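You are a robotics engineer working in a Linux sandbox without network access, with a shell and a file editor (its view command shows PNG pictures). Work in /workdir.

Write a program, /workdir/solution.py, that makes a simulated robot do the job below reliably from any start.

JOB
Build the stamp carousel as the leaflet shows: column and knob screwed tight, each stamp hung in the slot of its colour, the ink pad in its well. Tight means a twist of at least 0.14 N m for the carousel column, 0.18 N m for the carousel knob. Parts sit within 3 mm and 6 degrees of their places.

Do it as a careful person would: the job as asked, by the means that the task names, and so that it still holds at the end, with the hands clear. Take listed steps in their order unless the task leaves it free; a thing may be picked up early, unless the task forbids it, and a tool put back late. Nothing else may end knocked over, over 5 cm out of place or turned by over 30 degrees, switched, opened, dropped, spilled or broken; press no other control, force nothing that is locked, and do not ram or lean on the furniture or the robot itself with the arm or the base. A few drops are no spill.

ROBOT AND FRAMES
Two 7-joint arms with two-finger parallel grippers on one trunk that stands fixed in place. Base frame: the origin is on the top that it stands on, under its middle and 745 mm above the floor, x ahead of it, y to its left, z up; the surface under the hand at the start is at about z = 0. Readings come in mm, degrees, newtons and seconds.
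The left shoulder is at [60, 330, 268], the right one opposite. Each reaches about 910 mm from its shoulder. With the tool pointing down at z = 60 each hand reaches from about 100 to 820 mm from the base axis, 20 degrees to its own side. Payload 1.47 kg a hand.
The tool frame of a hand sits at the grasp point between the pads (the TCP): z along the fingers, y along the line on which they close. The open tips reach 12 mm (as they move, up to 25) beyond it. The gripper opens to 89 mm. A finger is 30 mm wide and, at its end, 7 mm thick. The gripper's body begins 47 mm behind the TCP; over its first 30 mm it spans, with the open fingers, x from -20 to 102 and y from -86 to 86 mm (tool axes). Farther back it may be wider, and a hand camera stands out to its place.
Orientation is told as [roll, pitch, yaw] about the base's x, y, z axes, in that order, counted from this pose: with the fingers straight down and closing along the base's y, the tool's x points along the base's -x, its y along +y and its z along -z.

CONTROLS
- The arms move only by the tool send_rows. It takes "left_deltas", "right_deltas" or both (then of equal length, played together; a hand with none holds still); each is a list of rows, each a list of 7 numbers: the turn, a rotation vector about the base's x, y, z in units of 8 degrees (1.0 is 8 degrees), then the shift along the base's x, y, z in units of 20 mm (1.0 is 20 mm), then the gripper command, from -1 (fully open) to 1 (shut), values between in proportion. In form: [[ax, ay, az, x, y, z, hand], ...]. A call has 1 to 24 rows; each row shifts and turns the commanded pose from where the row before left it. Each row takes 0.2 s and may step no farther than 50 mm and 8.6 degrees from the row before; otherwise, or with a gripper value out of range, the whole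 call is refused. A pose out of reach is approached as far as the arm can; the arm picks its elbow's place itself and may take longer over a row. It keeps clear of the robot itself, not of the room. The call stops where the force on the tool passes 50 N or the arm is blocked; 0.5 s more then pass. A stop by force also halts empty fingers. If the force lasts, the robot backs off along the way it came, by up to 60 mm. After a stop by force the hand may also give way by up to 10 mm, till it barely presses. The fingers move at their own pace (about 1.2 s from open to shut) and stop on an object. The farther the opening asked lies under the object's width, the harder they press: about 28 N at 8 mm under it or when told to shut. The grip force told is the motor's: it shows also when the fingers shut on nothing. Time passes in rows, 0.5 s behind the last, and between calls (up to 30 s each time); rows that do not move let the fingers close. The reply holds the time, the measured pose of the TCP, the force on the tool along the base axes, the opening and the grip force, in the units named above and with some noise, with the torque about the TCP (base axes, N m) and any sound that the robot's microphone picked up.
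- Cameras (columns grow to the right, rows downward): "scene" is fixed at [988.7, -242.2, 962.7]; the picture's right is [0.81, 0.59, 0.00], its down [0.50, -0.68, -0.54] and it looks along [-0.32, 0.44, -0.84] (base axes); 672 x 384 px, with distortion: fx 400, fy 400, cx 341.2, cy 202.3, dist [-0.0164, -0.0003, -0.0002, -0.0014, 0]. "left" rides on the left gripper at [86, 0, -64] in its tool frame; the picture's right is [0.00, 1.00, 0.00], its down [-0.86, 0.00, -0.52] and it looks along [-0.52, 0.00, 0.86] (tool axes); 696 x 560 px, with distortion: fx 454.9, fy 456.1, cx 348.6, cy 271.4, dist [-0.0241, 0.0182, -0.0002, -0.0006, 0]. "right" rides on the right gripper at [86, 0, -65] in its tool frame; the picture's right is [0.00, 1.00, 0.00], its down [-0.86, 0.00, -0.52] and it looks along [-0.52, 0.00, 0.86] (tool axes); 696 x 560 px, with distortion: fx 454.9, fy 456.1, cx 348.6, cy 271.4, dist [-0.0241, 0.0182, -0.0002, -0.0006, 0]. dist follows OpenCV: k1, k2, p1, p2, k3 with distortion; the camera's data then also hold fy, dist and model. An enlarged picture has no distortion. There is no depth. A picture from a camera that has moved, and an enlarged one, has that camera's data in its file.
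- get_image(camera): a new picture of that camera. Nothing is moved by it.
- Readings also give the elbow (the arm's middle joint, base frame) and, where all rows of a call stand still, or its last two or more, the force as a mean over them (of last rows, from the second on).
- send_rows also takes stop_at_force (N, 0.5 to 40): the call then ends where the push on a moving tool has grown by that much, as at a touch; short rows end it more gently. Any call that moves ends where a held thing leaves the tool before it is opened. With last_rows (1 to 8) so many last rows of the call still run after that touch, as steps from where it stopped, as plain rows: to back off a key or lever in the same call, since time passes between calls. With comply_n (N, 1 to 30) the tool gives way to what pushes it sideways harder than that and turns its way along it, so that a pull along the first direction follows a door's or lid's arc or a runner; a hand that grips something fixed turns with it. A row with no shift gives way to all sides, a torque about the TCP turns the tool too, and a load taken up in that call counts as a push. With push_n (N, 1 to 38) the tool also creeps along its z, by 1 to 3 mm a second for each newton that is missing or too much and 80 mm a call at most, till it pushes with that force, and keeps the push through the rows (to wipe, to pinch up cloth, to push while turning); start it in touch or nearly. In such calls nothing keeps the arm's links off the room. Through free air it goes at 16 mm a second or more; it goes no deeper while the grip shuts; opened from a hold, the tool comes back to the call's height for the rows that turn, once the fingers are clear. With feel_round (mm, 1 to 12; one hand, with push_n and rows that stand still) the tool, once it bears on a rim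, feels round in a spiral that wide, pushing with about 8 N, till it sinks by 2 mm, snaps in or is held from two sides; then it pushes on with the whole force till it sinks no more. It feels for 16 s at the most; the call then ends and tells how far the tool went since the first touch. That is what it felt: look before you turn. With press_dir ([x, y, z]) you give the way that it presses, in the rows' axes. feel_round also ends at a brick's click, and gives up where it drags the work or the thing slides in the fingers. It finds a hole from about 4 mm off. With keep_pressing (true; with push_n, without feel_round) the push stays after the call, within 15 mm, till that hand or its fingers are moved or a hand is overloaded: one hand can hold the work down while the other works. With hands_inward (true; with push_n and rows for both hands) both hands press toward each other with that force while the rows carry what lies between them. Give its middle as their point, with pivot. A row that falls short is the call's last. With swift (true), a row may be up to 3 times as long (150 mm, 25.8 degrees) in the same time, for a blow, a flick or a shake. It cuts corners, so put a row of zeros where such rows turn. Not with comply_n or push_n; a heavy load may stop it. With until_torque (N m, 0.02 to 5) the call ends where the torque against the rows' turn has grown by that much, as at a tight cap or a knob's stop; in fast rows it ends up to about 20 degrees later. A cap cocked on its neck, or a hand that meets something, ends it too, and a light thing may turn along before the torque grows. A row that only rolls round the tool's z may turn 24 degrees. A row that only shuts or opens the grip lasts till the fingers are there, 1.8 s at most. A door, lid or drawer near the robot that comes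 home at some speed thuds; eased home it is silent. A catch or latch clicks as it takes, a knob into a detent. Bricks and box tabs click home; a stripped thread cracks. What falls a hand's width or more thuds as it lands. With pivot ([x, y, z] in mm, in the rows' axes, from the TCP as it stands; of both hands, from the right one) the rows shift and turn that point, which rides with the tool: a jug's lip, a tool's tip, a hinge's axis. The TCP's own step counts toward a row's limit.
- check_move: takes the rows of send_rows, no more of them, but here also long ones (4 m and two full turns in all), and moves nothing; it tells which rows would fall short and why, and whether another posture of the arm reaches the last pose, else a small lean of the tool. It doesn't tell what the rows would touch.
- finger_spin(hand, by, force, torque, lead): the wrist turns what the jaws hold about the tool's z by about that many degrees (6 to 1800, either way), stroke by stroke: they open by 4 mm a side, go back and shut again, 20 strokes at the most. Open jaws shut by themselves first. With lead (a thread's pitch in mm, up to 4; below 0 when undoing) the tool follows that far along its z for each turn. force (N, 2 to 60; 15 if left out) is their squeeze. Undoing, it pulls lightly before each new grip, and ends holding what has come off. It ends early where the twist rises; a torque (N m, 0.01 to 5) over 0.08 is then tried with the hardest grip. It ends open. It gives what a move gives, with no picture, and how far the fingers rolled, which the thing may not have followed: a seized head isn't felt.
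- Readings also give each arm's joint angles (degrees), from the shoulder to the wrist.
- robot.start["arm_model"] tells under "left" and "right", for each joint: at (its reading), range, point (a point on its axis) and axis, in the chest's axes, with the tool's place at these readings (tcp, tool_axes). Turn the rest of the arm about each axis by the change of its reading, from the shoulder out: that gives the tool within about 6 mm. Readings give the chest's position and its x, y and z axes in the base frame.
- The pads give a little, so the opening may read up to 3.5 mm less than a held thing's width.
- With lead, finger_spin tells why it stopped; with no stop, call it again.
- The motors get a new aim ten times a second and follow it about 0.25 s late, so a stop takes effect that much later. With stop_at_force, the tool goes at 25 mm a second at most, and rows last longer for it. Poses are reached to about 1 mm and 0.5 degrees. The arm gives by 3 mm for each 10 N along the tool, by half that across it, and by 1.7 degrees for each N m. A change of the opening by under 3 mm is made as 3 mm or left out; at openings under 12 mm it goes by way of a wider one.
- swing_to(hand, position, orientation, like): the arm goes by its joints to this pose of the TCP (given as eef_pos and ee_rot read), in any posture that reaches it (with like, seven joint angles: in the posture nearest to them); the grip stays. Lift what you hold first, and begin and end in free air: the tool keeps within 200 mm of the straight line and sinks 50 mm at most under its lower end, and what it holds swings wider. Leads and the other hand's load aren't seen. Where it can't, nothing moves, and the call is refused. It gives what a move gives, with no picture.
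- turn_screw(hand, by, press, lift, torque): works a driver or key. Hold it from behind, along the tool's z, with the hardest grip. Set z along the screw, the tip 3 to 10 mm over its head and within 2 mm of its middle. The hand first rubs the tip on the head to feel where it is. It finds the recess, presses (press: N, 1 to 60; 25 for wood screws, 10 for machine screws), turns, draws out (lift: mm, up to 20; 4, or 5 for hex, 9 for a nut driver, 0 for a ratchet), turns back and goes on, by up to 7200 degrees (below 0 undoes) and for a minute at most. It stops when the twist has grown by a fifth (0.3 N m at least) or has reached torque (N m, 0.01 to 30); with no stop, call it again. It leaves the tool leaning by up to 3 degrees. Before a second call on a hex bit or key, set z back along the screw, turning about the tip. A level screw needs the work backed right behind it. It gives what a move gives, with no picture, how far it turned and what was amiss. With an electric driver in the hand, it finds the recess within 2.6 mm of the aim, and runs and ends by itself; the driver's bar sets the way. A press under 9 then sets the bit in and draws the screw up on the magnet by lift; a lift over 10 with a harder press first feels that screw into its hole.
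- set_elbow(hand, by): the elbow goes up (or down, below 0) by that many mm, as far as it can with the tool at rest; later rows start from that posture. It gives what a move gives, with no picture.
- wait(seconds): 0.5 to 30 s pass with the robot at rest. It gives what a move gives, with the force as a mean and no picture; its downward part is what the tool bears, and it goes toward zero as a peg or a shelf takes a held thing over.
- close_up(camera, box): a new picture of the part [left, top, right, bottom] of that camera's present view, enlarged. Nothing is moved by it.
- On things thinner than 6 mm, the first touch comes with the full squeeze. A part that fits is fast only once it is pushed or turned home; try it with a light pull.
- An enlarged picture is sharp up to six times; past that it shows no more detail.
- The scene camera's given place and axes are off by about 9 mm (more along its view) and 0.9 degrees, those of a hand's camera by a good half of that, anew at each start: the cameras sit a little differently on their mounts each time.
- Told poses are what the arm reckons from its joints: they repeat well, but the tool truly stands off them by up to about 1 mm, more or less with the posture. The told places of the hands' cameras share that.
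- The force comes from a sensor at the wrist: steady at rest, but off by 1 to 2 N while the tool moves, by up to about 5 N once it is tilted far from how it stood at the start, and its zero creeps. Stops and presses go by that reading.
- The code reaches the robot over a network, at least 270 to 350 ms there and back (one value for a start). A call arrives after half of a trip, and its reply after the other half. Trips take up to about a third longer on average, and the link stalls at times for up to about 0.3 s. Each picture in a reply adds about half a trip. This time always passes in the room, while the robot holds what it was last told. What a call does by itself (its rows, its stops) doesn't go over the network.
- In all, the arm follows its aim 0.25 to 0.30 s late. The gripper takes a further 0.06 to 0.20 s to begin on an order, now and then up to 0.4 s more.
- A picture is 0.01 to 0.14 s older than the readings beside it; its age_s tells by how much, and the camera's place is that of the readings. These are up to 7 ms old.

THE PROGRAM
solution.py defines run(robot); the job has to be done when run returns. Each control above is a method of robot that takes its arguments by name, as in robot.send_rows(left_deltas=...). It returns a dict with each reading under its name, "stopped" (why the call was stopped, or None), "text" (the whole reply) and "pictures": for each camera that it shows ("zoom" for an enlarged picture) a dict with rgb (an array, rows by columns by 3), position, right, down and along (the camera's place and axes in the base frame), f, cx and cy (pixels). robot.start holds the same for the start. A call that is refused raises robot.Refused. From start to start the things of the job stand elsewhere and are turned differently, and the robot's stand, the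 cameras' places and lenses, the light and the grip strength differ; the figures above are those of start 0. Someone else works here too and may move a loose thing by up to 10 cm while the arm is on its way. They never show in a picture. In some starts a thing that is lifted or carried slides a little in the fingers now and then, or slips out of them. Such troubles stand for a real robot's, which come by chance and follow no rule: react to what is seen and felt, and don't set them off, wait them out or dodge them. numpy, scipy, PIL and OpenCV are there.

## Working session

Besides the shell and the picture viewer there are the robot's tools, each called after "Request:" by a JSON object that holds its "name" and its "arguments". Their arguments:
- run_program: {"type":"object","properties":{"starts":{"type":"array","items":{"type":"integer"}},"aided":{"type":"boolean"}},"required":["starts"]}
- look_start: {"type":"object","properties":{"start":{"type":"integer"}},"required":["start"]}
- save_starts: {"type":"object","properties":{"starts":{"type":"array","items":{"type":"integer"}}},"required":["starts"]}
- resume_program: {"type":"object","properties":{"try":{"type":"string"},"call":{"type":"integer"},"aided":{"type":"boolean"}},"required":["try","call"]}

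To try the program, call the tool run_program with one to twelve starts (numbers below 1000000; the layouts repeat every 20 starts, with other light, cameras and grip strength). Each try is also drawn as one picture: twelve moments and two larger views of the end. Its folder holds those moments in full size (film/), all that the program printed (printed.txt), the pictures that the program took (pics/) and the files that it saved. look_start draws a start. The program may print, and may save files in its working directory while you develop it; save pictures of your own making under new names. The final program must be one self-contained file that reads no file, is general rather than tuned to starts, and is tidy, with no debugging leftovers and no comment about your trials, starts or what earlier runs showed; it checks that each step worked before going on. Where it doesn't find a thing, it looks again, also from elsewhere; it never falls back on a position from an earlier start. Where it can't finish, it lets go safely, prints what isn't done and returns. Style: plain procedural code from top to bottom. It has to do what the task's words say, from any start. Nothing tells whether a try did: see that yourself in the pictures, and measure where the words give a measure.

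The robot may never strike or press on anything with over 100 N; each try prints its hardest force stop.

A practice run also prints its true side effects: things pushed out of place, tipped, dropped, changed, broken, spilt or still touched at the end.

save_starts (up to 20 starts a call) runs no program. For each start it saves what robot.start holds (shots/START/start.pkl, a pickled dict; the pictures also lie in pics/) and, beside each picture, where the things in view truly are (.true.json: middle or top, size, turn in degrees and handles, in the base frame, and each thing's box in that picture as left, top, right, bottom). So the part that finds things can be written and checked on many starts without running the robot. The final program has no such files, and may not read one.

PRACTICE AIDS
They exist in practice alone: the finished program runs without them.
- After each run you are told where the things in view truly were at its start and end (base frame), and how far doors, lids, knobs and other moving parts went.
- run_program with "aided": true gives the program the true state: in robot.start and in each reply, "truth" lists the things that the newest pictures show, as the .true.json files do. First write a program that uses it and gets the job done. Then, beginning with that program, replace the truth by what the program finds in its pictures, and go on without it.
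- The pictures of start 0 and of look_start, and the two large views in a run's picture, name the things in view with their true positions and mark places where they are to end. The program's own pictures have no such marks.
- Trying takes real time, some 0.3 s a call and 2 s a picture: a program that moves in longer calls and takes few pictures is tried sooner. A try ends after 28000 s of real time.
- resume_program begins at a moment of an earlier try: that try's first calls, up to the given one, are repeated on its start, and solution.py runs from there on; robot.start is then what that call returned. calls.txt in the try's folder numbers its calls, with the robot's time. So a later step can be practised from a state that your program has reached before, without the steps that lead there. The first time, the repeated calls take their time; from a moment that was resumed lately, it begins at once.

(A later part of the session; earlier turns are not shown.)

```bash
cd /workdir && cat dev/p5.py
```

```text
# ---------------------------------------------------------------- looking round

LOOKOUTS = [("left", (540, 340, 330), -90), ("left", (550, 500, 320), 90), ("left", (540, 700, 320), -90),
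            ("left", (560, 0, 300), -90), ("right", (540, -260, 300), 90), ("left", (540, 160, 330), 90),
            ("left", (600, 540, 300), 180), ("right", (620, -120, 300), 180), ("left", (620, 260, 300), 180)]


def look_from(hand, pos, yaw):
    if not state["held"]:
        state["jaws"][hand] = FULL_OPENING
    travel(hand, np.array(pos, float), tool_rot(yaw))
    return look(hand)


def viewpoint(hand, point, roll, height, side=0.0):
    """A position and yaw from which the hand's camera, at this roll of the wrist, sees a point."""
    yaw = bearing(point - SHOULDER[hand]) - 180.0 + roll
    pos = point + tool_rot(yaw) @ [0.4 * (height + 64.0) - 86.0, side, -height]
    return drawn_in(hand, pos, 0.0, 630.0 - 0.6 * max(pos[2] - 220.0, 0.0)), yaw


def hand_for(point):
    return min(SHOULDER, key=lambda hand: np.linalg.norm(point - SHOULDER[hand]) - 100.0 * (hand == "left"))


def locate(name):
    """Looks for a thing whose place is not sure: round where it last was, then all over the table."""
    if name in things and name not in state["doubtful"]:
        return things[name]
    state["doubtful"].add(name)
    lookouts, views = LOOKOUTS, []
    if name in things:
        last = middle_of(things[name])
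        near = [(hand_for(last), *viewpoint(hand_for(last), last, roll, 280.0)) for roll in (70.0, -70.0)]
        lookouts = near + sorted(LOOKOUTS, key=lambda lookout: np.linalg.norm(lookout[1] - last))
    for lookout in lookouts:
        views.append(look_from(*lookout))
        review(views[-1])
        if name not in state["doubtful"] or not find([name], views[-3:], least=0.5):
            return things[name]
    if find([name], views, least=0.33):
        raise Trouble(f"the {name} is nowhere to be seen")
    return things[name]


def calibrate(hand, name, stations):
    """Learns how the hand's camera sits on its mount, from views all round a thing."""
    for _ in range(3):
        thing = locate(name)
        views = [look_from(hand, *viewpoint(hand, middle_of(thing), *station)) for station in stations]
        for start in (thing, moved(thing, turned=UP * 180.0, about=middle_of(thing)))[:1 + (name == "base")]:
            fitted, match = fit_flat(start, views, (20, 12, 8, 4, 2, 1), 20.0, calibrate=hand)
            note("calibrated", hand, fitted, match, state["mount"][hand], against_truth(fitted))  #DBG
            if match > 0.77:
                accept(fitted)
                return views
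            state["mount"][hand] = np.zeros(6)
        state["doubtful"].add(name)
    raise Trouble(f"the {hand} camera's views of the {name} do not agree")


def survey():
    """Calibrates both cameras, finds the parts and maps the table."""
    for hand in SHOULDER:
        shift(hand, UP * max(320.0 - tool_pose(hand)[0][2], 0.0))
    views = [look_from(*LOOKOUTS[0])]
    find(["base"], views)
    views += calibrate("left", "base", [(140, 270, 60), (47, 190, 60), (-46, 270, -60), (-139, 190, -60)])
    views += [look_from(*lookout) for lookout in LOOKOUTS[1:4]]
    find_leaflet(views)
    find(["wheel"], views)
    views += calibrate("right", "wheel", [(-110, 230), (0, 170), (110, 230)])
    views.append(look_from(*LOOKOUTS[4]))
    missing = find([name for name in ("pad", *STAMPS, *STACK) if name not in things], views[5:] + views[1:5:2])
    for lookout in LOOKOUTS[5:]:
        if missing:
            views.append(look_from(*lookout))
            missing = find(missing, views[-1:], least=0.5)
    state["ground"][:] = 0.0
    for view in views:
        map_ground(view)


# ---------------------------------------------------------------- gripping

# Where a part can be held: (from height, to height, width, how far the fingertips go past the middle).
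HOLDS = {"column": [(55, 95, 11.6, 13), (20, 48, 21.6, 8)], "ring": [(0, 8, 30, 3)], "wheel": [(6, 28, 24, 8)],
         "sleeve": [(0, 16, 20, 5)], "dish": [(0, 14, 58, 4)], "knob": [(20, 31, 27.4, 8.5), (0, 20, 13.2, 7)],
         "stamp": [(38, 59, 22, 7.5), (3, 13, 27.8, 5)], "pad": [(0, 20, 77, -2), (0, 20, 51, -2)]}
HOVER, LIFT, SPARE = 90.0, 75.0, 14.0  # spare: how much wider than a part the fingers are opened


def overlap(thing, hold, pos, rot):
    """How much of the line along which the pads would touch the thing lies on them."""
    low, high, width, _ = hold
    line = (thing["pos"] + np.arange(low + 0.5, high)[:, None] * thing["rot"][:, 2] - pos) @ rot
    return int(((np.abs(line[:, 0]) < 13.0) & (line[:, 2] < tip_length(width) - 2.0)).sum())


def surroundings(thing):
    """The obstacles round a thing, what the fingertips must stay above, and the table's roughness."""
    under = [name for name in things if name == "base" and lowest(thing) > BASE_TOP - 5.0]
    maps = obstacles(without=[thing["name"], *under])
    return maps, np.maximum(np.maximum(maps[..., 0] - 0.8, tops_of([thing])), lowest(thing)), roughness()


def grasp_pose(thing, hold, closing, lean):
    """The tool's pose that closes on a thing along about this direction, leaning about it."""
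    (low, high, width, depth), axis = hold, thing["rot"][:, 2]
    if abs(axis[2]) > 0.85:
        down, across = -axis * np.sign(axis[2]), unit(closing - (closing @ axis) * axis)
    else:
        down, across, depth = -UP, unit(np.cross(axis, UP)), max(depth, 8.0 if width < 40.0 else 3.0)
    if thing["kind"] == "pad":
        across = thing["rot"][:, int(width > 60.0)]
    across = across * np.sign(across @ closing)
    along = turn(across * lean) @ down
    return (on_axis(thing, (low + high) / 2) + along * (depth - tip_length(width)),
            np.column_stack([np.cross(across, along), across, along]))


def as_held(thing, hand, hold, pos, rot):
    """The thing in the tool's frame; of a plain tube, the end that faces the hand counts as its top."""
    if thing["kind"] in ("ring", "sleeve") and thing["rot"][:, 2] @ rot[:, 2] > 0.0:
        thing = moved(thing, turned=thing["rot"][:, 0] * 180.0, about=middle_of(thing))
    return dict(relative(thing, pos, rot), hand=hand, hold=hold, tries=0)


def make_grasp(thing, hand, hold, closing, lean, around):
    """A grasp, shifted and raised until the fingertips are clear, with its cost."""
    (pos, rot), (maps, floor, rough), width = grasp_pose(thing, hold, closing, lean), around, hold[2]
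    along, opening = rot[:, 2], min(width + SPARE, FULL_OPENING)
    fingers = np.vstack([pos + along * (tip_length(width) - tip_length(gap)) + hand_points(round(gap))[0] @ rot.T
                         for gap in (width + 10.0, opening)])
    offsets = [slide * unit(flat(rot[:, 0])) for slide in (0.0, 7.0, -7.0)]
    offset = min((aside + UP * max((floor[cells(fingers + aside)] + 1.0 - fingers[:, 2]).max(), 0.0) for aside in offsets),
                 key=lambda by: np.linalg.norm(by) + 10.0 * (overlap(thing, hold, pos + by, rot) < 4))
    pos, fingers = pos + offset, fingers + offset
    low_tips = fingers[fingers[:, 2] < lowest(thing) + 12.0]
    contact = overlap(thing, hold, pos, rot)
    across, _, ahead = corners_of(relative(thing, pos, rot)).T
    pokes_palm = ((ahead < -42.0) & (np.abs(across) < 62.0)).any()
    cost = IMPOSSIBLE if contact < 4 or pokes_palm else pose_cost(
        hand, [pos, pos - along * HOVER / 3, pos - along * HOVER, pos + UP * LIFT], rot, opening, maps)
    cost += (0.3 * max(7 - contact, 0) + 2.0 * HOLDS[thing["kind"]].index(hold) + 0.04 * abs(lean)
             + 4.0 * abs(rot[2, 1]) + 60.0 * rough[cells(low_tips)].max(initial=0.0)
             + 3.0 * sum(np.linalg.norm(turn_vector(rot @ failed.T)) % 180.0 < 35.0
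                         for failed in state["failed"].get(thing["name"], [])))
    return {"hand": hand, "hold": hold, "lean": lean, "pos": pos, "rot": rot, "cost": cost,
            "held": as_held(thing, hand, hold, pos, rot)}


def grasps(thing, hands, holds, leans):
    """The possible grasps of a thing, the easiest first."""
    around, found = surroundings(thing), []
    for hold in holds:
        if thing["kind"] == "pad":
            closings = [sign * thing["rot"][:, int(hold[2] > 60.0)] for sign in (1, -1)]
        elif abs(thing["rot"][2, 2]) > 0.85:
            closings = [heading(angle) for angle in range(0, 360, 15)]
        else:
            closings = [sign * np.cross(thing["rot"][:, 2], UP) for sign in (1, -1)]
        found += [make_grasp(thing, hand, hold, closing, lean, around) for hand in hands
                  for closing in closings for lean in leans
                  if abs(unit(closing)[2]) < 0.6 and np.linalg.norm(flat(thing["pos"] - SHOULDER[hand])) < 860.0]
    return sorted((grasp for grasp in found if grasp["cost"] < IMPOSSIBLE), key=lambda grasp: grasp["cost"])


def size_of(thing):
    return np.linalg.norm(corners_of(thing) - middle_of(thing), axis=1).max()


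def approach(grasp):
    """Hovers before a grasp and looks; returns it corrected, or None if the thing is not as thought."""
    hand, name = grasp["hand"], grasp["held"]["name"]
    before = things[name]
    state["jaws"][hand] = min(grasp["hold"][2] + SPARE, FULL_OPENING)
    travel(hand, grasp["pos"] - grasp["rot"][:, 2] * HOVER, grasp["rot"])
    wide = look(hand)
    review(wide)
    thing = things[name]
    if np.linalg.norm(middle_of(thing) - middle_of(before)) > 15.0:
        return None
    close = [look(hand, middle_of(thing), size_of(thing) + 10.0)]
    thing, score = polish(thing, close, (3, 1.5, 0.7), enough=0.65)
    if score < SURE_SCORES.get(thing["kind"], 0.7):
        rival = best_pose(name, [wide], all_rests(name))[0] or thing
        thing, score = max((thing, score), polish(rival, close, (3, 1.5, 0.7), enough=0.65), key=by_score)
    note("seen", thing, score, "was", before, against_truth(thing))  #DBG
    if score < 0.42:
        state["doubtful"].add(name)
        if find([name], [wide], least=0.5) or np.linalg.norm(things[name]["pos"] - before["pos"]) < 10.0:
            state["refuted"].setdefault(name, []).append(before["pos"])
            state["doubtful"].add(name)
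        return None
    accept(thing)
    if angle_between(thing["rot"][:, 2], before["rot"][:, 2]) > 20.0:
        return None
    better = make_grasp(thing, hand, grasp["hold"], grasp["rot"][:, 1], grasp["lean"], surroundings(thing))
    return better if better["cost"] < grasp["cost"] + 4.0 else None


def close_in(hand, pos, rot, way=45.0):
    """Moves along the fingers into a pose, feeling the last of the way; returns how far it fell short."""
    move(hand, pos - rot[:, 2] * way, rot)
    short = feel_along(hand, rot[:, 2] * way, force=5.0, step=4.0)
    if short:
        shift(hand, -rot[:, 2] * 2.0)
    return short


def grip(grasp):
    """Takes the thing with this grasp, and checks that it is between the fingers."""
    hand, hold, name = grasp["hand"], grasp["hold"], grasp["held"]["name"]
    short = close_in(hand, grasp["pos"], grasp["rot"])
    reached = overlap(things[name], hold, *tool_pose(hand)) >= 3
    if not reached or not -4.5 < set_jaws(hand, 0.0) - hold[2] < 2.5:
        note("missed", short, reached, reading(hand, "opening"))  #DBG
        state["failed"].setdefault(name, []).append(grasp["rot"])
        set_jaws(hand, hold[2] + SPARE)
        shift(hand, -grasp["rot"][:, 2] * (HOVER - short))
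        raise Trouble(f"the fingers did not get hold of the {name}")
    note("gripped", name, short, reading(hand, "opening"), reading(hand, "grip_force"))  #DBG
    state["held"] = as_held(things[name], hand, hold, *tool_pose(hand))
    del things[name]


def held_thing():
    """The held part where it now is; it must still be between the fingers."""
    held = state["held"]
    if reading(held["hand"], "opening") < held["hold"][2] - 5.0:
        raise Trouble(f"the {held['name']} slipped out of the fingers")
    return in_room(held, *tool_pose(held["hand"]))


def measure_held(view, blockers=()):
    """Measures how the part now sits in the fingers, as it may have slid or swung there."""
    thing, (pos, rot) = held_thing(), view["tool"]
    pinched, length = on_axis(thing, np.mean(thing["hold"][:2])), 2.0 * size_of(thing)
    changes = [(slide, swung) for slide in (0, 4, 8, 13, 18, 24) for swung in (0, 7, -7, 14, -14, 24, -24)
               if slide < length / 3.0] + [(0, 180)] * (thing["kind"] == "knob")
    best = (thing, 0.0)
    for slide, swung in sorted(changes, key=lambda change: change[0] + min(abs(change[1]), 20) / 2.0):
        start = moved(moved(thing, -UP * slide), turned=rot[:, 1] * swung, about=pinched)
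        fitted, match = fit(start, [view], (3, 1.5, 0.6), (3, 1, 2), (1, 5, 3), rot, blockers)
        best = max(best, (fitted, match - 0.002 * np.linalg.norm(middle_of(fitted) - middle_of(thing))), key=by_score)
        if best[1] > 0.85:
            break
    note("held", relative(best[0], pos, rot), best[1], "was", state["held"], against_truth(best[0]))  #DBG
    if best[1] < 0.4:
        raise Trouble(f"the {thing['name']} is not seen in the fingers")
    state["held"] = relative(best[0], pos, rot)


def let_go(spare=SPARE):
    thing = held_thing()
    set_jaws(thing["hand"], thing["hold"][2] + spare)
    state["held"] = None
    state["failed"].pop(thing["name"], None)
    things[thing["name"]] = new_thing(thing["name"], thing["pos"], thing["rot"])
    shift(thing["hand"], UP * 20.0, 7.0)
    shift(thing["hand"], UP * (LIFT - 20.0))


# ---------------------------------------------------------------- setting things down

def levelled(up, yaw):
    """The tool's orientation at this yaw in which a direction of its own frame points up."""
    return turn(UP * yaw) @ turn(swing(TOOL_DOWN @ up, UP)) @ TOOL_DOWN


def free_spots(hand, radius, maps, origin):
    """Clear and even spots on the table that the left hand reaches well, as (cost, point)."""
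    taken = (maps[..., 0] > 0.0).astype(np.float32)
    reach = {side: np.linalg.norm(GRID - SHOULDER[side][:2], axis=-1) for side in SHOULDER}
    cost = (300.0 * cv2.dilate(roughness(), disc(radius + 8.0)) + 300.0 * cv2.blur(roughness(), (int(radius) + 1,) * 2)
            + 0.015 * np.maximum(np.abs(reach["left"] - 520.0) - 50.0, 0.0) + 4.0 * cv2.blur(taken, (70, 70))
            + 0.003 * np.linalg.norm(GRID - origin[:2], axis=-1)
            + IMPOSSIBLE * (cv2.dilate(taken, disc(radius + 4.0)) + (reach["left"] > 670.0) + (reach[hand] > 690.0)))
    for point in state["bad spots"]:
        cost += 10.0 * (np.linalg.norm(GRID - point[:2], axis=-1) < 40.0)
    spots = []
    while len(spots) < 8 and cost.min() < IMPOSSIBLE:
        point = GRID.reshape(-1, 2)[cost.argmin()]
        spots.append((float(cost.min()), np.array([*point, 0.0])))
        cost[np.linalg.norm(GRID - point, axis=-1) < 35.0] = IMPOSSIBLE
    return spots


def resting_pose(held, rot, spot):
    """Where the tool stands when the held part touches the table at a spot, and the part there."""
    thing = in_room(held, np.zeros(3), rot)
    pos = spot - flat(middle_of(thing)) - UP * lowest(thing)
    return pos, moved(thing, pos)


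def resting_way(held):
    """How the held part can come to rest, upright, on its side or head down: what points up, and the cost."""
    axis = held["rot"][:, 2]
    side = unit(np.cross([0.0, 1.0, 0.0], axis))
    can_lie = held["kind"] not in ("ring", "wheel") and held["hold"] != HOLDS["pad"][1]
    for cost, up in [(0.0, axis)] + can_lie * [(12.0, -side * np.sign(side[2]))] + [(60.0, -axis)]:
        rot, lean = levelled(up, 0.0), angle_between(up, -UP)
        fingers = resting_pose(held, rot, np.zeros(3))[0] + hand_points(round(held["hold"][2]))[0] @ rot.T
        if lean < 63.0 and fingers[:, 2].min() > -8.0:
            return up, cost + 0.04 * lean + 0.4 * max(lean - 50.0, 0.0) + 0.4 * max(1.0 - fingers[:, 2].min(), 0.0)
    return None, IMPOSSIBLE


def raising_cost(thing, maps):
    """How hard it will be to grip a lying part so that the left hand can stand it up."""
    hold, across = HOLDS[thing["kind"]][0], np.cross(thing["rot"][:, 2], UP)
    poses = [grasp_pose(thing, hold, sign * across, sign * -45.0) for sign in (1, -1)]
    return min(pose_cost("left", [pos + UP * 8.0, pos - rot[:, 2] * HOVER], rot, hold[2] + SPARE, maps)
               for pos, rot in poses)


def plan_rest(held, origin, maps):
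    """The best spot, not far from the origin, and turn of the tool for setting the held part down."""
    (up, way_cost), hand = resting_way(held), held["hand"]
    opening, best = min(held["hold"][2] + SPARE, FULL_OPENING), {"cost": IMPOSSIBLE}
    if way_cost >= IMPOSSIBLE:
        return best
    radius = np.linalg.norm(corners_of(resting_pose(held, levelled(up, 0.0), np.zeros(3))[1])[:, :2], axis=1).max()
    for spot_cost, spot in free_spots(hand, radius, maps, origin):
        for yaw in range(0, 360, 20):
            rot = levelled(up, yaw)
            pos, thing = resting_pose(held, rot, spot)
            cost = way_cost + spot_cost + pose_cost(hand, [pos, pos + UP * (BOARD_TOP + LIFT)], rot, opening, maps)
            if cost < best["cost"] and 45.0 < tilt_of(thing) < 135.0:
                cost += raising_cost(thing, maps)
            if cost < best["cost"]:
                best = {"cost": cost, "rot": rot, "spot": spot, "thing": thing}
    return best


def set_down():
    """Sets the held part down gently on a free spot."""
    hand = state["held"]["hand"]
    for _ in range(4):
        plan = plan_rest(state["held"], held_thing()["pos"], obstacles())
        if plan["cost"] >= IMPOSSIBLE:
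            break
        note("rest", plan["thing"], plan["cost"], yaw_and_lean(plan["rot"]))  #DBG
        travel(hand, resting_pose(state["held"], plan["rot"], plan["spot"])[0] + UP * (BOARD_TOP + LIFT), plan["rot"])
        planned = held_thing()
        measure_held(look(hand, middle_of(planned), size_of(planned) + 12.0))
        rot = turn(swing(held_thing()["rot"][:, 2], plan["thing"]["rot"][:, 2])) @ plan["rot"]
        if np.linalg.norm(turn_vector(rot @ plan["rot"].T)) > 8.0:
            continue
        move(hand, resting_pose(state["held"], rot, plan["spot"])[0] + UP * 34.0, rot)
        touched = feel_along(hand, -UP * 60.0, enough=BOARD_TOP + 28.0)
        note("touch", touched, held_thing(), reading(hand, "wrist_force"))  #DBG
        if touched and lowest(held_thing()) < BOARD_TOP + 9.0:
            state["tried"].discard(planned["name"])
            return let_go()
        state["bad spots"].append(plan["spot"])
        shift(hand, UP * LIFT)
    raise Trouble(f"there is no place to set the {state['held']['name']} down")


def plan_relay(thing):
    """The grasp, of either hand, that best brings a part nearer or nearer to upright."""
    options = grasps(thing, SHOULDER, HOLDS[thing["kind"]], (0, -15, 15, -25, 25, -35, 35, -45, 45, -55, 55))
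    options = [(grasp, grasp["cost"] + resting_way(grasp["held"])[1]) for grasp in options]
    maps, tried, best = obstacles(without=[thing["name"]]), set(), (None, IMPOSSIBLE)
    for grasp, least_cost in sorted(options, key=by_score):
        key = (grasp["hand"], grasp["hold"], *np.round(grasp["held"]["rot"][:, 2], 1))
        if key not in tried and len(tried) < 12 and least_cost < best[1] - 3.0:
            tried.add(key)
            best = min(best, (grasp, grasp["cost"] + plan_rest(grasp["held"], thing["pos"], maps)["cost"]), key=by_score)
    return best[0]
```

```bash
cd /workdir && cat dev/p6.py dev/p9.py dev/wrap.py
```

```text
# ---------------------------------------------------------------- the parts' places

# The stack in the leaflet's order: height of each part's seat, and where it first comes to bear.
STACK = {"column": (18.0, 23.0), "ring": (68.0, 68.0), "wheel": (76.0, 76.0),
         "sleeve": (104.0, 104.0), "dish": (121.0, 121.0), "knob": (125.0, 131.0)}
STAMPS = [f"{colour} stamp" for colour in COLOURS]
COLUMN_TOP, WELL_FLOOR = 137.0, 12.0
LEEWAYS = {"column": 6.0, "knob": 3.0, "pad": 3.5}  # less than it stands high when it bears on a rim
HANG_DEPTH, ENTRY_RADIUS, ENTRY_RISE = 33.0, 97.0, 11.0  # a stamp's foot is this far below the wheel
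THREADS = {"column": (1.25, 0.14), "knob": (1.0, 0.18)}  # pitch, and the twist that counts as tight
STROKE, LAST_TURN = 280.0, {"column": 48.0, "knob": 100.0}  # how far the wrist turns in one grip


def place_of(name):
    """The part as it is to end."""
    base = things["base"]
    if name in STAMPS:
        wheel, rot = things["wheel"], turn(UP * 45.0 * STAMPS.index(name))
        pos = wheel["pos"] + wheel["rot"] @ rot[:, 0] * HANG_RADIUS - UP * HANG_DEPTH
        return new_thing(name, pos, turn(UP * bearing(wheel["rot"] @ rot[:, 0])))
    spot = [*WELL, WELL_FLOOR] if name == "pad" else [*STUD, STACK[name][0]]
    return new_thing(name, base["pos"] + base["rot"] @ spot, base["rot"])


def way_in(place):
    """Where a part hovers, and any other points that it passes, on the way to its place."""
    if place["kind"] == "stamp":
        entry = place["pos"] + place["rot"][:, 0] * (ENTRY_RADIUS - HANG_RADIUS) + UP * ENTRY_RISE
        return [entry + UP * 55.0, entry, place["pos"], place["pos"] + UP * LIFT]
    top = {"column": STUD_TOP, "pad": BASE_TOP}.get(place["name"], COLUMN_TOP)
    return [flat(place["pos"]) + UP * (top + 22.0), place["pos"]]


def placing_rots(held, place):
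    """The tool's orientations in which the held part stands as its place needs."""
    up, yaw = held["rot"][:, 2], bearing(place["rot"][:, 0])
    if held["kind"] in ("wheel", "pad"):
        yaw -= bearing(levelled(up, 0.0) @ held["rot"][:, 0])
    step = {"wheel": 360, "pad": 180, "stamp": 180}.get(held["kind"], 20)
    return [levelled(up, yaw + more) for more in range(0, 360, step)]


def plan_placing(held, place, maps):
    """The easiest orientation of the tool for putting the held part in its place, with its cost."""
    return min(((rot, pose_cost("left", [point - rot @ held["pos"] for point in way_in(place)], rot,
                                min(held["hold"][2] + SPARE, FULL_OPENING), maps))
                for rot in placing_rots(held, place)), key=by_score)


def obstacles_for(name):
    """The obstacles on a part's way in, without those that it is made to pass closely."""
    close = [] if name == "pad" else ["wheel", *STAMPS] if name in STAMPS else STACK
    return obstacles(without=[name, "base", *(other for other in state["placed"] if other in close)])


def plan_fetch(thing, most_cost):
    """A grasp with which the left hand can put the part straight into its place, if there is one."""
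    leans = (0, -12, 12, -20, 20, -30, 30)
    if tilt_of(thing) > 25.0:  # a lying sleeve is too short to be stood up on the table
        leans = (-45, 45, -55, 55, -38, 38) if thing["kind"] == "sleeve" else ()
    place, maps, best, placing = place_of(thing["name"]), obstacles_for(thing["name"]), (None, most_cost), {}
    for grasp in grasps(thing, ["left"], HOLDS[thing["kind"]][:1], leans):
        cost, key = grasp["cost"] + 0.08 * abs(abs(grasp["lean"]) - abs(leans[0])), grasp["lean"]
        if cost < best[1]:
            if key not in placing or thing["kind"] in ("wheel", "pad", "sleeve"):
                placing[key] = plan_placing(grasp["held"], place, maps)[1]
            best = min(best, (grasp, cost + placing[key]), key=by_score)
    return best[0]


def fetch(name):
    """Gets the part into the left hand, first bringing it nearer or standing it up if need be."""
    relays = 0
    for _ in range(10):
        thing = locate(name)
        direct = plan_fetch(thing, IMPOSSIBLE if relays else 8.0)
        grasp = direct or plan_relay(thing)
        if not grasp:
            grasp = direct = plan_fetch(thing, IMPOSSIBLE)
        if not grasp:
            state["doubtful"].add(name)
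            raise Trouble(f"the hands cannot get at the {name}")
        note("plan", name, "direct" if direct else "relay", grasp["hand"], grasp["hold"], grasp["lean"], grasp["cost"], grasp["pos"], yaw_and_lean(grasp["rot"]))  #DBG
        grasp = approach(grasp)
        if grasp:
            grip(grasp)
            shift(grasp["hand"], UP * 30.0, 10.0)
            held_thing()
            shift(grasp["hand"], UP * (LIFT - 30.0))
            held_thing()
            if direct:
                return
            relays += 1
            if relays > 2:
                state["bad spots"].append(thing["pos"])
            set_down()
    raise Trouble(f"the {name} could not be brought into the left hand")


# ---------------------------------------------------------------- putting parts in place

def built(but=None):
    return [things[name] for name in state["placed"] if name != but]


def check_base(view, blockers):
    base, match = fit_flat(things["base"], [view], (4, 2, 1), 4.0, blockers=blockers)
    note("base", base, match, base["pos"] - things["base"]["pos"])  #DBG
    if match < 0.4:
        state["doubtful"].add("base")
        raise Trouble("the base is not where it was")
    accept(base)


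def check_column(view, blockers):
    """Measures where the column stands; where it is hidden, the base tells that."""
    column, match = fit(things["column"], [view], (2, 1, 0.5), (2, 2, 0.1), (0.1, 0.1, 3), blockers=blockers)
    note("column", column, match, column["pos"] - place_of("column")["pos"])  #DBG
    if match > 0.55:
        accept(moved(things["base"], flat(column["pos"] - place_of("column")["pos"])))
    else:
        check_base(look("left"), [things["column"], *blockers])


def refit_wheel(wheel, view, blockers):
    """Measures how the wheel is turned and tilted, as it is free to do both."""
    return fit(wheel, [view], (4, 2, 0.8), (0.5, 0.5, 0.1), (0.7, 0.7, 4), blockers=blockers)


def find_slots():
    """Looks at the wheel on its column, and tells by the colours how it is turned."""
    seat = place_of("wheel")
    for roll in (0.0, 110.0, -110.0):
        view = look_from("left", *viewpoint("left", seat["pos"], roll, 190.0))
        turned = [moved(seat, turned=UP * yaw, about=seat["pos"]) for yaw in range(0, 360, 5)]
        wheel, match = refit_wheel(max(turned, key=lambda wheel: colour_match(wheel, view)), view, built("wheel"))
        note("slots", wheel, match, colour_match(wheel, view), against_truth(wheel))  #DBG
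        if match > 0.55 and colour_match(wheel, view) > 0.2:
            turn_wheel_to(bearing(wheel["rot"][:, 0]))
            accept(wheel)
            return
    state["doubtful"].add("base")
    raise Trouble("the wheel is not where it was")


def sight_place(name):
    """Measures the held part and its place, in one picture if it can show both; returns the place."""
    thing = held_thing()
    if name in STAMPS:
        view = look("left", (middle_of(thing) + on_axis(place_of(name), HANG_DEPTH)) / 2, 68.0)
    else:
        view = look("left", middle_of(thing) - UP * 12.0 * (name in STACK), size_of(thing) + 20.0)
    measure_held(view, built())
    if name in STAMPS:
        wheel, match = refit_wheel(things["wheel"], view, [held_thing(), *built("wheel")])
        note("wheel", wheel, match, against_truth(wheel))  #DBG
        if match > 0.6:
            accept(wheel)
    elif name in ("column", "pad"):
        check_base(look("left"), [held_thing(), *built()])
    elif name != "wheel":  # the wheel hides all that is under it
        check_column(view, [held_thing(), *built("column")])
    return place_of(name)


def hover_with(name):
    """Brings the held part over the start of its way in, measuring again until it is true to it."""
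    place = place_of(name)
    for attempt in range(4):
        if not attempt or tilt_of(held_thing()) > 6.0:
            rot, cost = plan_placing(state["held"], place, obstacles_for(name))
            if cost >= IMPOSSIBLE:
                raise Trouble(f"the way to the {name}'s place is not free")
            travel("left", way_in(place)[0] - rot @ state["held"]["pos"], rot)
        place = sight_place(name)
        if tilt_of(held_thing()) > 6.0:
            continue
        here, here_rot = tool_pose("left")
        rot = levelled(state["held"]["rot"][:, 2], yaw_and_lean(here_rot)[0])
        if state["held"]["kind"] in ("wheel", "pad", "stamp"):
            rot = min(placing_rots(state["held"], place), key=lambda option: np.linalg.norm(option - here_rot))
        pos = way_in(place)[0] - rot @ state["held"]["pos"]
        move("left", pos, rot, 6.0)
        if np.linalg.norm(flat(pos - here)) < 3.0 and np.linalg.norm(turn_vector(rot @ here_rot.T)) < 3.5:
            state["tried"].add(name)
            return place
    raise Trouble(f"the {name} does not line up with its place")


def lower_into_place(name):
    """Lowers the held part onto its seat, feeling for the hole, and lets go once it bears there."""
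    hover_with(name)
    seat, leeway = WELL_FLOOR if name == "pad" else STACK[name][1], LEEWAYS.get(name, 7.0)
    for _ in range(4):
        touched = feel_along("left", UP * (seat - 6.0 - held_thing()["pos"][2]), enough=8.5)
        gap = held_thing()["pos"][2] - seat
        note("lowered", touched, gap, reading("left", "wrist_force"), against_truth(held_thing()))  #DBG
        if gap < leeway:
            break
        if stand_still("left", 4, push_n=8, feel_round=3, press_dir=[0, 0, -1])["stopped"]:
            leeway = LEEWAYS.get(name, 7.0) + 1.5
    if gap >= leeway or not (touched or reading("left", "wrist_force")[2] > 3.0):
        state["doubtful"].add("base")
        raise Trouble(f"the {name} does not come to bear on its seat")
    let_go(12.0)


def turn_wheel_to(yaw):
    """Takes note that the wheel, with the stamps on it, now stands at this yaw."""
    hub, angle = things["wheel"]["pos"], yaw - bearing(things["wheel"]["rot"][:, 0])
    for name in ("wheel", *state["placed"].intersection(STAMPS)):
        things[name] = moved(things[name], turned=UP * angle, about=hub)


def straighten_wheel():
    """Turns the wheel back to the leaflet's position, by the held stamp in its slot."""
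    stamp, hub = held_thing(), things["wheel"]["pos"]
    yaw = bearing(on_axis(stamp, 25.0) - hub) - 45.0 * STAMPS.index(stamp["name"])
    astray = wrap(bearing(things["base"]["rot"][:, 0]) - yaw)
    if 1.5 < abs(astray) < 25.0:
        turn_about("left", hub, astray)
    turn_wheel_to(bearing(on_axis(held_thing(), 25.0) - hub) - 45.0 * STAMPS.index(stamp["name"]))


def hang(name):
    """Slides the held stamp's neck along its slot, and lowers it until it hangs by its head."""
    place = hover_with(name)
    if feel_along("left", way_in(place)[1] - held_thing()["pos"], force=5.0, step=5.0) > 2.0:
        raise Trouble(f"something is in the {name}'s way")
    short = feel_along("left", flat(place["pos"] - held_thing()["pos"]), force=5.0, step=3.0, enough=1.5)
    note("slid", short, held_thing(), place)  #DBG
    if short > 1.5:
        raise Trouble(f"the {name} does not go into its slot")
    straighten_wheel()
    touched = feel_along("left", UP * (place_of(name)["pos"][2] - 1.0 - held_thing()["pos"][2]), force=3.0, enough=4.0)
    note("hung", touched, held_thing(), place_of(name), reading("left", "wrist_force"))  #DBG
    let_go(7.0)


def leave_slot():
    """Takes a held stamp whose foot is under the wheel back out along its slot."""
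    stamp, hub = held_thing(), things["wheel"]["pos"]
    out = flat(stamp["pos"] - hub)
    if stamp["pos"][2] < hub[2] and np.linalg.norm(out) < ENTRY_RADIUS:
        shift("left", UP * (hub[2] - HANG_DEPTH + ENTRY_RISE - stamp["pos"][2]), 4.0)
        shift("left", unit(out) * ENTRY_RADIUS - out, 5.0)


def seen_in_place(name, view):
    """Whether the view shows the part in its place; a threaded one may still stand high."""
    place, blockers = place_of(name), built(name)
    heights = sorted(set(STACK[name])) if name in THREADS else [place["pos"][2]]
    thing, match = max((fit(moved(place, UP * (height - place["pos"][2])), [view], (3.5, 1.5, 0.6), 2, (2, 2, 4),
                            blockers=blockers) for height in heights), key=by_score)
    miss = np.hypot(np.linalg.norm(flat(thing["pos"] - place["pos"])),
                    thing["pos"][2] - np.clip(thing["pos"][2], heights[0], heights[-1]))
    note("in place?", thing, match, colour_match(thing, view), miss, thing["pos"] - place["pos"], against_truth(thing))  #DBG
    if match < 0.45 or colour_match(thing, view) < 0.25 or miss > 2.8 or tilt_of(thing) > 5.0:
        return False
    accept(thing if name in ("wheel", *STAMPS) else dict(place, pos=np.append(place["pos"][:2], thing["pos"][2])))
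    return True


def is_in_place(name, hovering):
    """Looks at the part's place, from where the hand hovers and, failing that, from other sides."""
    place = place_of(name)
    point, half = middle_of(place), size_of(place) + 14.0
    if hovering and seen_in_place(name, look("left", point, half)):
        return True
    for roll in (0.0, 100.0, -100.0):
        pos, yaw = viewpoint("left", point, roll, 230.0 - point[2])
        travel("left", pos, tool_rot(yaw))
        if seen_in_place(name, look("left", point, half)):
            return True
    return False


# ---------------------------------------------------------------- screwing

def twist_about(point):
    """The moment on the left tool about the plumb line through a point (N m)."""
    lever = (tool_pose("left")[0] - point) / 1000.0
    return (reading("left", "moment") + np.cross(lever, reading("left", "wrist_force")))[2]


def roll(angle, **options):
    count = 1 + int(abs(angle) / 22.0)
    step = -tool_pose("left")[1][:, 2] * angle / count
    return send("left", [(step, np.zeros(3))] * count, **options)


def reach_round(name, pos, rot, width):
    state["jaws"]["left"] = width + SPARE
    travel("left", pos - rot[:, 2] * HOVER, rot)
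    if close_in("left", pos, rot, 60.0) > 3.0:
        raise Trouble(f"the fingers do not get round the {name}")


def pinch(name, width):
    if abs(set_jaws("left", max(width - 10.0, 0.0)) - width) > 4.0:
        raise Trouble(f"the {name} is not between the fingers")


def run_in(name, angle):
    """Turns a threaded part down, stroke by stroke, by this angle or until it is snug; returns how far."""
    width, turned = HOLDS[name][0][2], 0.0
    pos = grasp_pose(place_of(name), HOLDS[name][0], heading(0.0), 0.0)[0]
    rot = tool_rot(bearing(pos - SHOULDER["left"]) - 180.0 + STROKE / 2)
    if np.linalg.norm(tool_pose("left")[0] - pos) > 5.0:
        reach_round(name, pos, rot, width)
    while turned < angle - 10.0:
        pinch(name, width)
        snug = roll(-min(angle - turned, STROKE), until_torque=0.15)["stopped"]
        set_jaws("left", width + 10.0)
        turned += yaw_sweep("left", pos, rot)
        note("stroke", turned, snug, tool_pose("left")[0] - pos, reading("left", "joint angles"), truth_of(name))  #DBG
        roll(yaw_sweep("left", pos, rot))
        if snug:
            move("left", pos, rot)
            break
    return turned


def reach_for_foot(width):
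    """Brings the fingers round the column's foot, leaning so that the hand passes the shaft."""
    shift("left", UP * LIFT)
    point, maps = on_axis(place_of("column"), 18.0), obstacles(without=["base", "column"])
    rots = [turn(UP * yaw) @ tool_rot(0.0, (0.0, 30.0, 0.0)) for yaw in range(0, 360, 15)]
    rot = min(rots, key=lambda rot: max(
        pose_cost("left", [point - option[:, 2] * back for back in (14.0, 14.0 + HOVER)], option, width + SPARE, maps)
        for option in (rot, turn(-UP * LAST_TURN["column"]) @ rot)))
    reach_round("column", point - rot[:, 2] * 14.0, rot, width)


def tighten(name):
    """Grips a part where it is widest and twists it in small steps; returns the twist reached."""
    axis, width = place_of(name)["pos"], 2 * max(tube[3] for tube in TUBES[name])
    if name == "column":
        reach_for_foot(width)
    stand_still("left", 3)
    rest, twists, reached = twist_about(axis), [0.0], 0.0
    pinch(name, width)
    while reached < THREADS[name][1] + 0.06 and len(twists) <= LAST_TURN[name] / 4.0:
        turn_about("left", axis, -4.0)
        twists.append(twist_about(axis) - rest)
        reached = max(reached, np.mean(twists[-2:]))
    set_jaws("left", width + SPARE)
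    note("twists", np.array(twists) * 100, "rest", rest, twist_about(axis), truth_of(name))  #DBG
    shift("left", -tool_pose("left")[1][:, 2] * HOVER)
    return reached


def stands_high_by(name):
    """How far a threaded part stands over its seat, felt with the shut fingertips on its top."""
    top = on_axis(place_of(name), TUBES[name][-1][1] + tip_length(0.0))
    state["jaws"]["left"] = 0.0
    travel("left", top + UP * 25.0, tool_rot(bearing(top - SHOULDER["left"]) - 180.0))
    set_jaws("left", 0.0)
    touched = feel_along("left", top - UP * 4.0 - tool_pose("left")[0], force=3.0, enough=6.5)
    height = tool_pose("left")[0][2] - top[2]
    note("top", name, touched, height, truth_of(name))  #DBG
    shift("left", UP * LIFT)
    if not touched:
        state["doubtful"].add("base")
        raise Trouble(f"the {name} is not felt in its place")
    return height


def screw_tight(name):
    """Runs a threaded part in, to just short of its thread's end, and tightens it."""
    (seat, start), (pitch, need) = STACK[name], THREADS[name]
    to_go, twist = 360.0 * (start - seat) / pitch - 25.0, 0.0
    for _ in range(8):
        to_go -= run_in(name, max(to_go, STROKE) if twist < need / 2 else 0.0)
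        twist = tighten(name)
        if twist > need + 0.01:
            break
    if twist < need:
        raise Trouble(f"the {name} does not get tight")
    if stands_high_by(name) > 2.5:
        raise Trouble(f"the {name} is not screwed down")
    things[name] = place_of(name)


# ---------------------------------------------------------------- the job

def recover(keep=None):
    """After a trouble: gets the hand clear, and sets down what it holds, unless that is to be kept."""
    held = state["held"]
    if held:
        set_jaws(held["hand"], 0.0)
        if reading(held["hand"], "opening") < held["hold"][2] - 5.0:
            fallen = in_room(held, *tool_pose(held["hand"]))
            things[held["name"]] = new_thing(held["name"], fallen["pos"] - UP * lowest(fallen), fallen["rot"])
            state["doubtful"].add(held["name"])
            state["held"] = held = None
        elif held["kind"] == "stamp":
            leave_slot()
    for hand in state["at work"]:
        if not held and reading(hand, "opening") > 5.0:
            set_jaws(hand, max(reading(hand, "opening") + 8.0, state["jaws"][hand]))
        pos, rot = tool_pose(hand)
        heights = [height for height in range(0, 160, 10) if posture(hand, pos + UP * height, rot)]
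        shift(hand, UP * min(max(heights, default=0.0), max(240.0 - pos[2], 0.0)), 12.0)
    if held and (held["name"] != keep or held["tries"] != 1 or "base" in state["doubtful"]):
        set_down()


def put_in_place(name):
    """Fetches a part, puts it in its place and checks that it is there."""
    if not state["held"]:
        if name in state["tried"] and is_in_place(name, False):
            return
        state["tried"].discard(name)
        state["placed"].discard(name)
        fetch(name)
    state["held"]["tries"] += 1
    (hang if name in STAMPS else lower_into_place)(name)
    if not is_in_place(name, True):
        state["doubtful"].add(name)
        raise Trouble(f"the {name} is not seen in its place")


def do_step(name):
    """Does one step of the leaflet, starting it over after a trouble; tells whether it is done."""
    for attempt in range(6):
        try:
            if attempt or state["held"]:
                recover(keep=name)
            locate("base")
            if name in STAMPS and (attempt or "wheel" in state["doubtful"]):
                find_slots()
            put_in_place(name)
            state["placed"].add(name)
            if name in THREADS:
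                screw_tight(name)
            return True
        except Trouble as trouble:
            note("TROUBLE", trouble)  #DBG
            print(f"{name}: {trouble}")
    state["placed"].discard(name)
    return False


def ease_of(name):
    """Stamps that stand upright and near come first: that clears room for the others."""
    thing = things.get(name)
    return np.linalg.norm(thing["pos"] - SHOULDER["left"]) + 10.0 * tilt_of(thing) if thing else np.inf


def inspect():
    """Looks at the carousel from three sides; a stamp or pad that is not seen in place is not done."""
    find_slots()
    unseen = state["placed"] - set(STACK)
    for roll in (0.0, 120.0, -120.0):
        if unseen:
            view = look_from("left", *viewpoint("left", place_of("wheel")["pos"], roll, 190.0))
            unseen = {name for name in unseen if not seen_in_place(name, view)}
    state["placed"] -= unseen


def build():
    survey()
    if not all(do_step(name) for name in STACK):
        return
    state["doubtful"].add("wheel")  # tightening the knob may have turned it
    for last_round in (False, True):
        for name in (*sorted(STAMPS, key=ease_of), "pad"):
            if name not in state["placed"]:
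                do_step(name)
        if state["held"]:
            recover()
        if not last_round:
            inspect()


def withdraw():
    """Sets down whatever is still held, and takes the hands clear."""
    try:
        if state["held"]:
            recover()
    except Trouble:
        if state["held"]:
            feel_along(state["held"]["hand"], -UP * lowest(held_thing()))
            let_go()
    for hand in list(state["at work"]):
        park(hand)


def begin(robot):
    things.clear()
    state.update({
        "robot": robot, "readings": robot.start, "gain": {}, "held": None,
        "jaws": dict.fromkeys(SHOULDER, FULL_OPENING), "mount": {hand: np.zeros(6) for hand in SHOULDER},
        "ground": np.zeros((*GRID.shape[:2], 4), np.float32), "at work": set(SHOULDER),
        "placed": set(), "tried": set(), "doubtful": set(), "refuted": {}, "failed": {}, "bad spots": []})


def run(robot):
    begin(robot)
    for stage in (build, withdraw):
        try:
            stage()
        except Trouble as trouble:
            print(f"Stopped: {trouble}")
    missing = [name for name in (*STACK, *STAMPS, "pad") if name not in state["placed"]]
    print(f"Not done: {', '.join(missing)}." if missing else "The carousel is built.")

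# ---- development wrapper
import time as _time, pickle as _pickle, traceback as _tb, base64 as _b64
_out = [None]
def _fmt(a):
    if isinstance(a, (float, np.floating)): return '%.2f' % a
    if isinstance(a, np.ndarray): return '[' + ' '.join('%.1f' % x for x in a.ravel()) + ']'
    if isinstance(a, (list, tuple)): return '[' + ' '.join(_fmt(x) for x in a) + ']'
    if isinstance(a, dict) and 'kind' in a: return '<%s %s t%.1f>%.0f y%.1f>' % (a['name'], _fmt(a['pos']), tilt_of(a), bearing(a['rot'][:, 2]), bearing(a['rot'][:, 0]))
    return str(a)
def note(*a):
    s = '%d %.0fs ' % (state.get('ncall', 0), state['readings']['time'] if 'readings' in state else 0) + ' '.join(_fmt(x) for x in a)
    if _out[0]: _out[0].write(s + '\n')
    elif state.get('verbose'): print(s)
_order = order
_SKIP = ('robot', 'readings', 'log', 'snaps', 'truth', 'ground', 'grounds')
def restore():
    import zlib; a, b, g = _pickle.loads(zlib.decompress(_b64.b64decode(SNAP))); state.update(a); things.clear(); things.update(b)
    state['ground'] = np.dstack([cv2.resize(x.astype(np.float32), GRID.shape[1::-1], interpolation=cv2.INTER_NEAREST) for x in g])
def order(name, **k):
    state['snaps'].setdefault(state['ncall'], _pickle.dumps(({a: b for a, b in state.items() if a not in _SKIP}, things)))
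    r = _order(name, **k); state['ncall'] = state.get('ncall', 0) + 1
    rd = state['readings']
    state['log'].append((name, k, {a: b for a, b in rd.items() if a not in ('pictures', 'truth')}, r.get('truth'),
                         {c: {a: b for a, b in p.items() if a != 'rgb'} for c, p in r.get('pictures', {}).items()}))
    if r.get('truth'): state['truth'].update({t['name']: t for t in r['truth']})
    ex = [l for l in r['text'].split('\n') if not l.startswith(('left_', 'right_', 'chest', 'time', 'left joints', 'right joints', 'taken', 'stops so', 'hardest')) and 'times; it has' not in l]
    if ex: note('   >>', name, ' | '.join(ex)[:600])
    return r
def truth(n): return next(t for k, t in state['truth'].items() if n in k)
_run = run
def run(robot):
    _out[0] = open('out.txt', 'w', buffering=1); t = _time.time(); c = _time.process_time()
    state['log'] = []; state['ncall'] = 0; state['snaps'] = {}; state['truth'] = {x['name']: x for x in robot.start.get('truth') or []}
    try:
        if 'main' in globals(): begin(robot); main()
        else: _run(robot)
    except Exception:
        note('CRASH', _tb.format_exc()); print(_tb.format_exc()[-300:])
    note('real', _time.time() - t, 'cpu', _time.process_time() - c)
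    state['snaps'].setdefault(state['ncall'], _pickle.dumps(({a: b for a, b in state.items() if a not in _SKIP}, things)))
    _pickle.dump({'snaps': state['snaps'], 'log': state['log'], 'mount': state.get('mount'), 'gain': state.get('gain'), 'things': things, 'ground': state.get('ground')}, open('log.pkl', 'wb'))
_TN = {'base': 'carousel base', 'pad': 'pad tin'}
def truth_of(n):
    k = _TN.get(n) or (n.split()[0] + ' office' if 'stamp' in n else n)
    t = next((t for a, t in state.get('truth', {}).items() if k in a), None)
    return '' if t is None else 'T%s y%s t%s' % (t['centre'], t['yaw'], t['tilt'])
def against_truth(th):
    n = th['name']; k = _TN.get(n) or (n.split()[0] + ' office' if 'stamp' in n else n)
    t = next((t for a, t in state.get('truth', {}).items() if k in a), None)
    if t is None: return ''
    return 'E%s t%s y%s' % (_fmt(on_axis(th, t['size'][2] / 2) - t['centre']), t['tilt'], t['yaw'])
```

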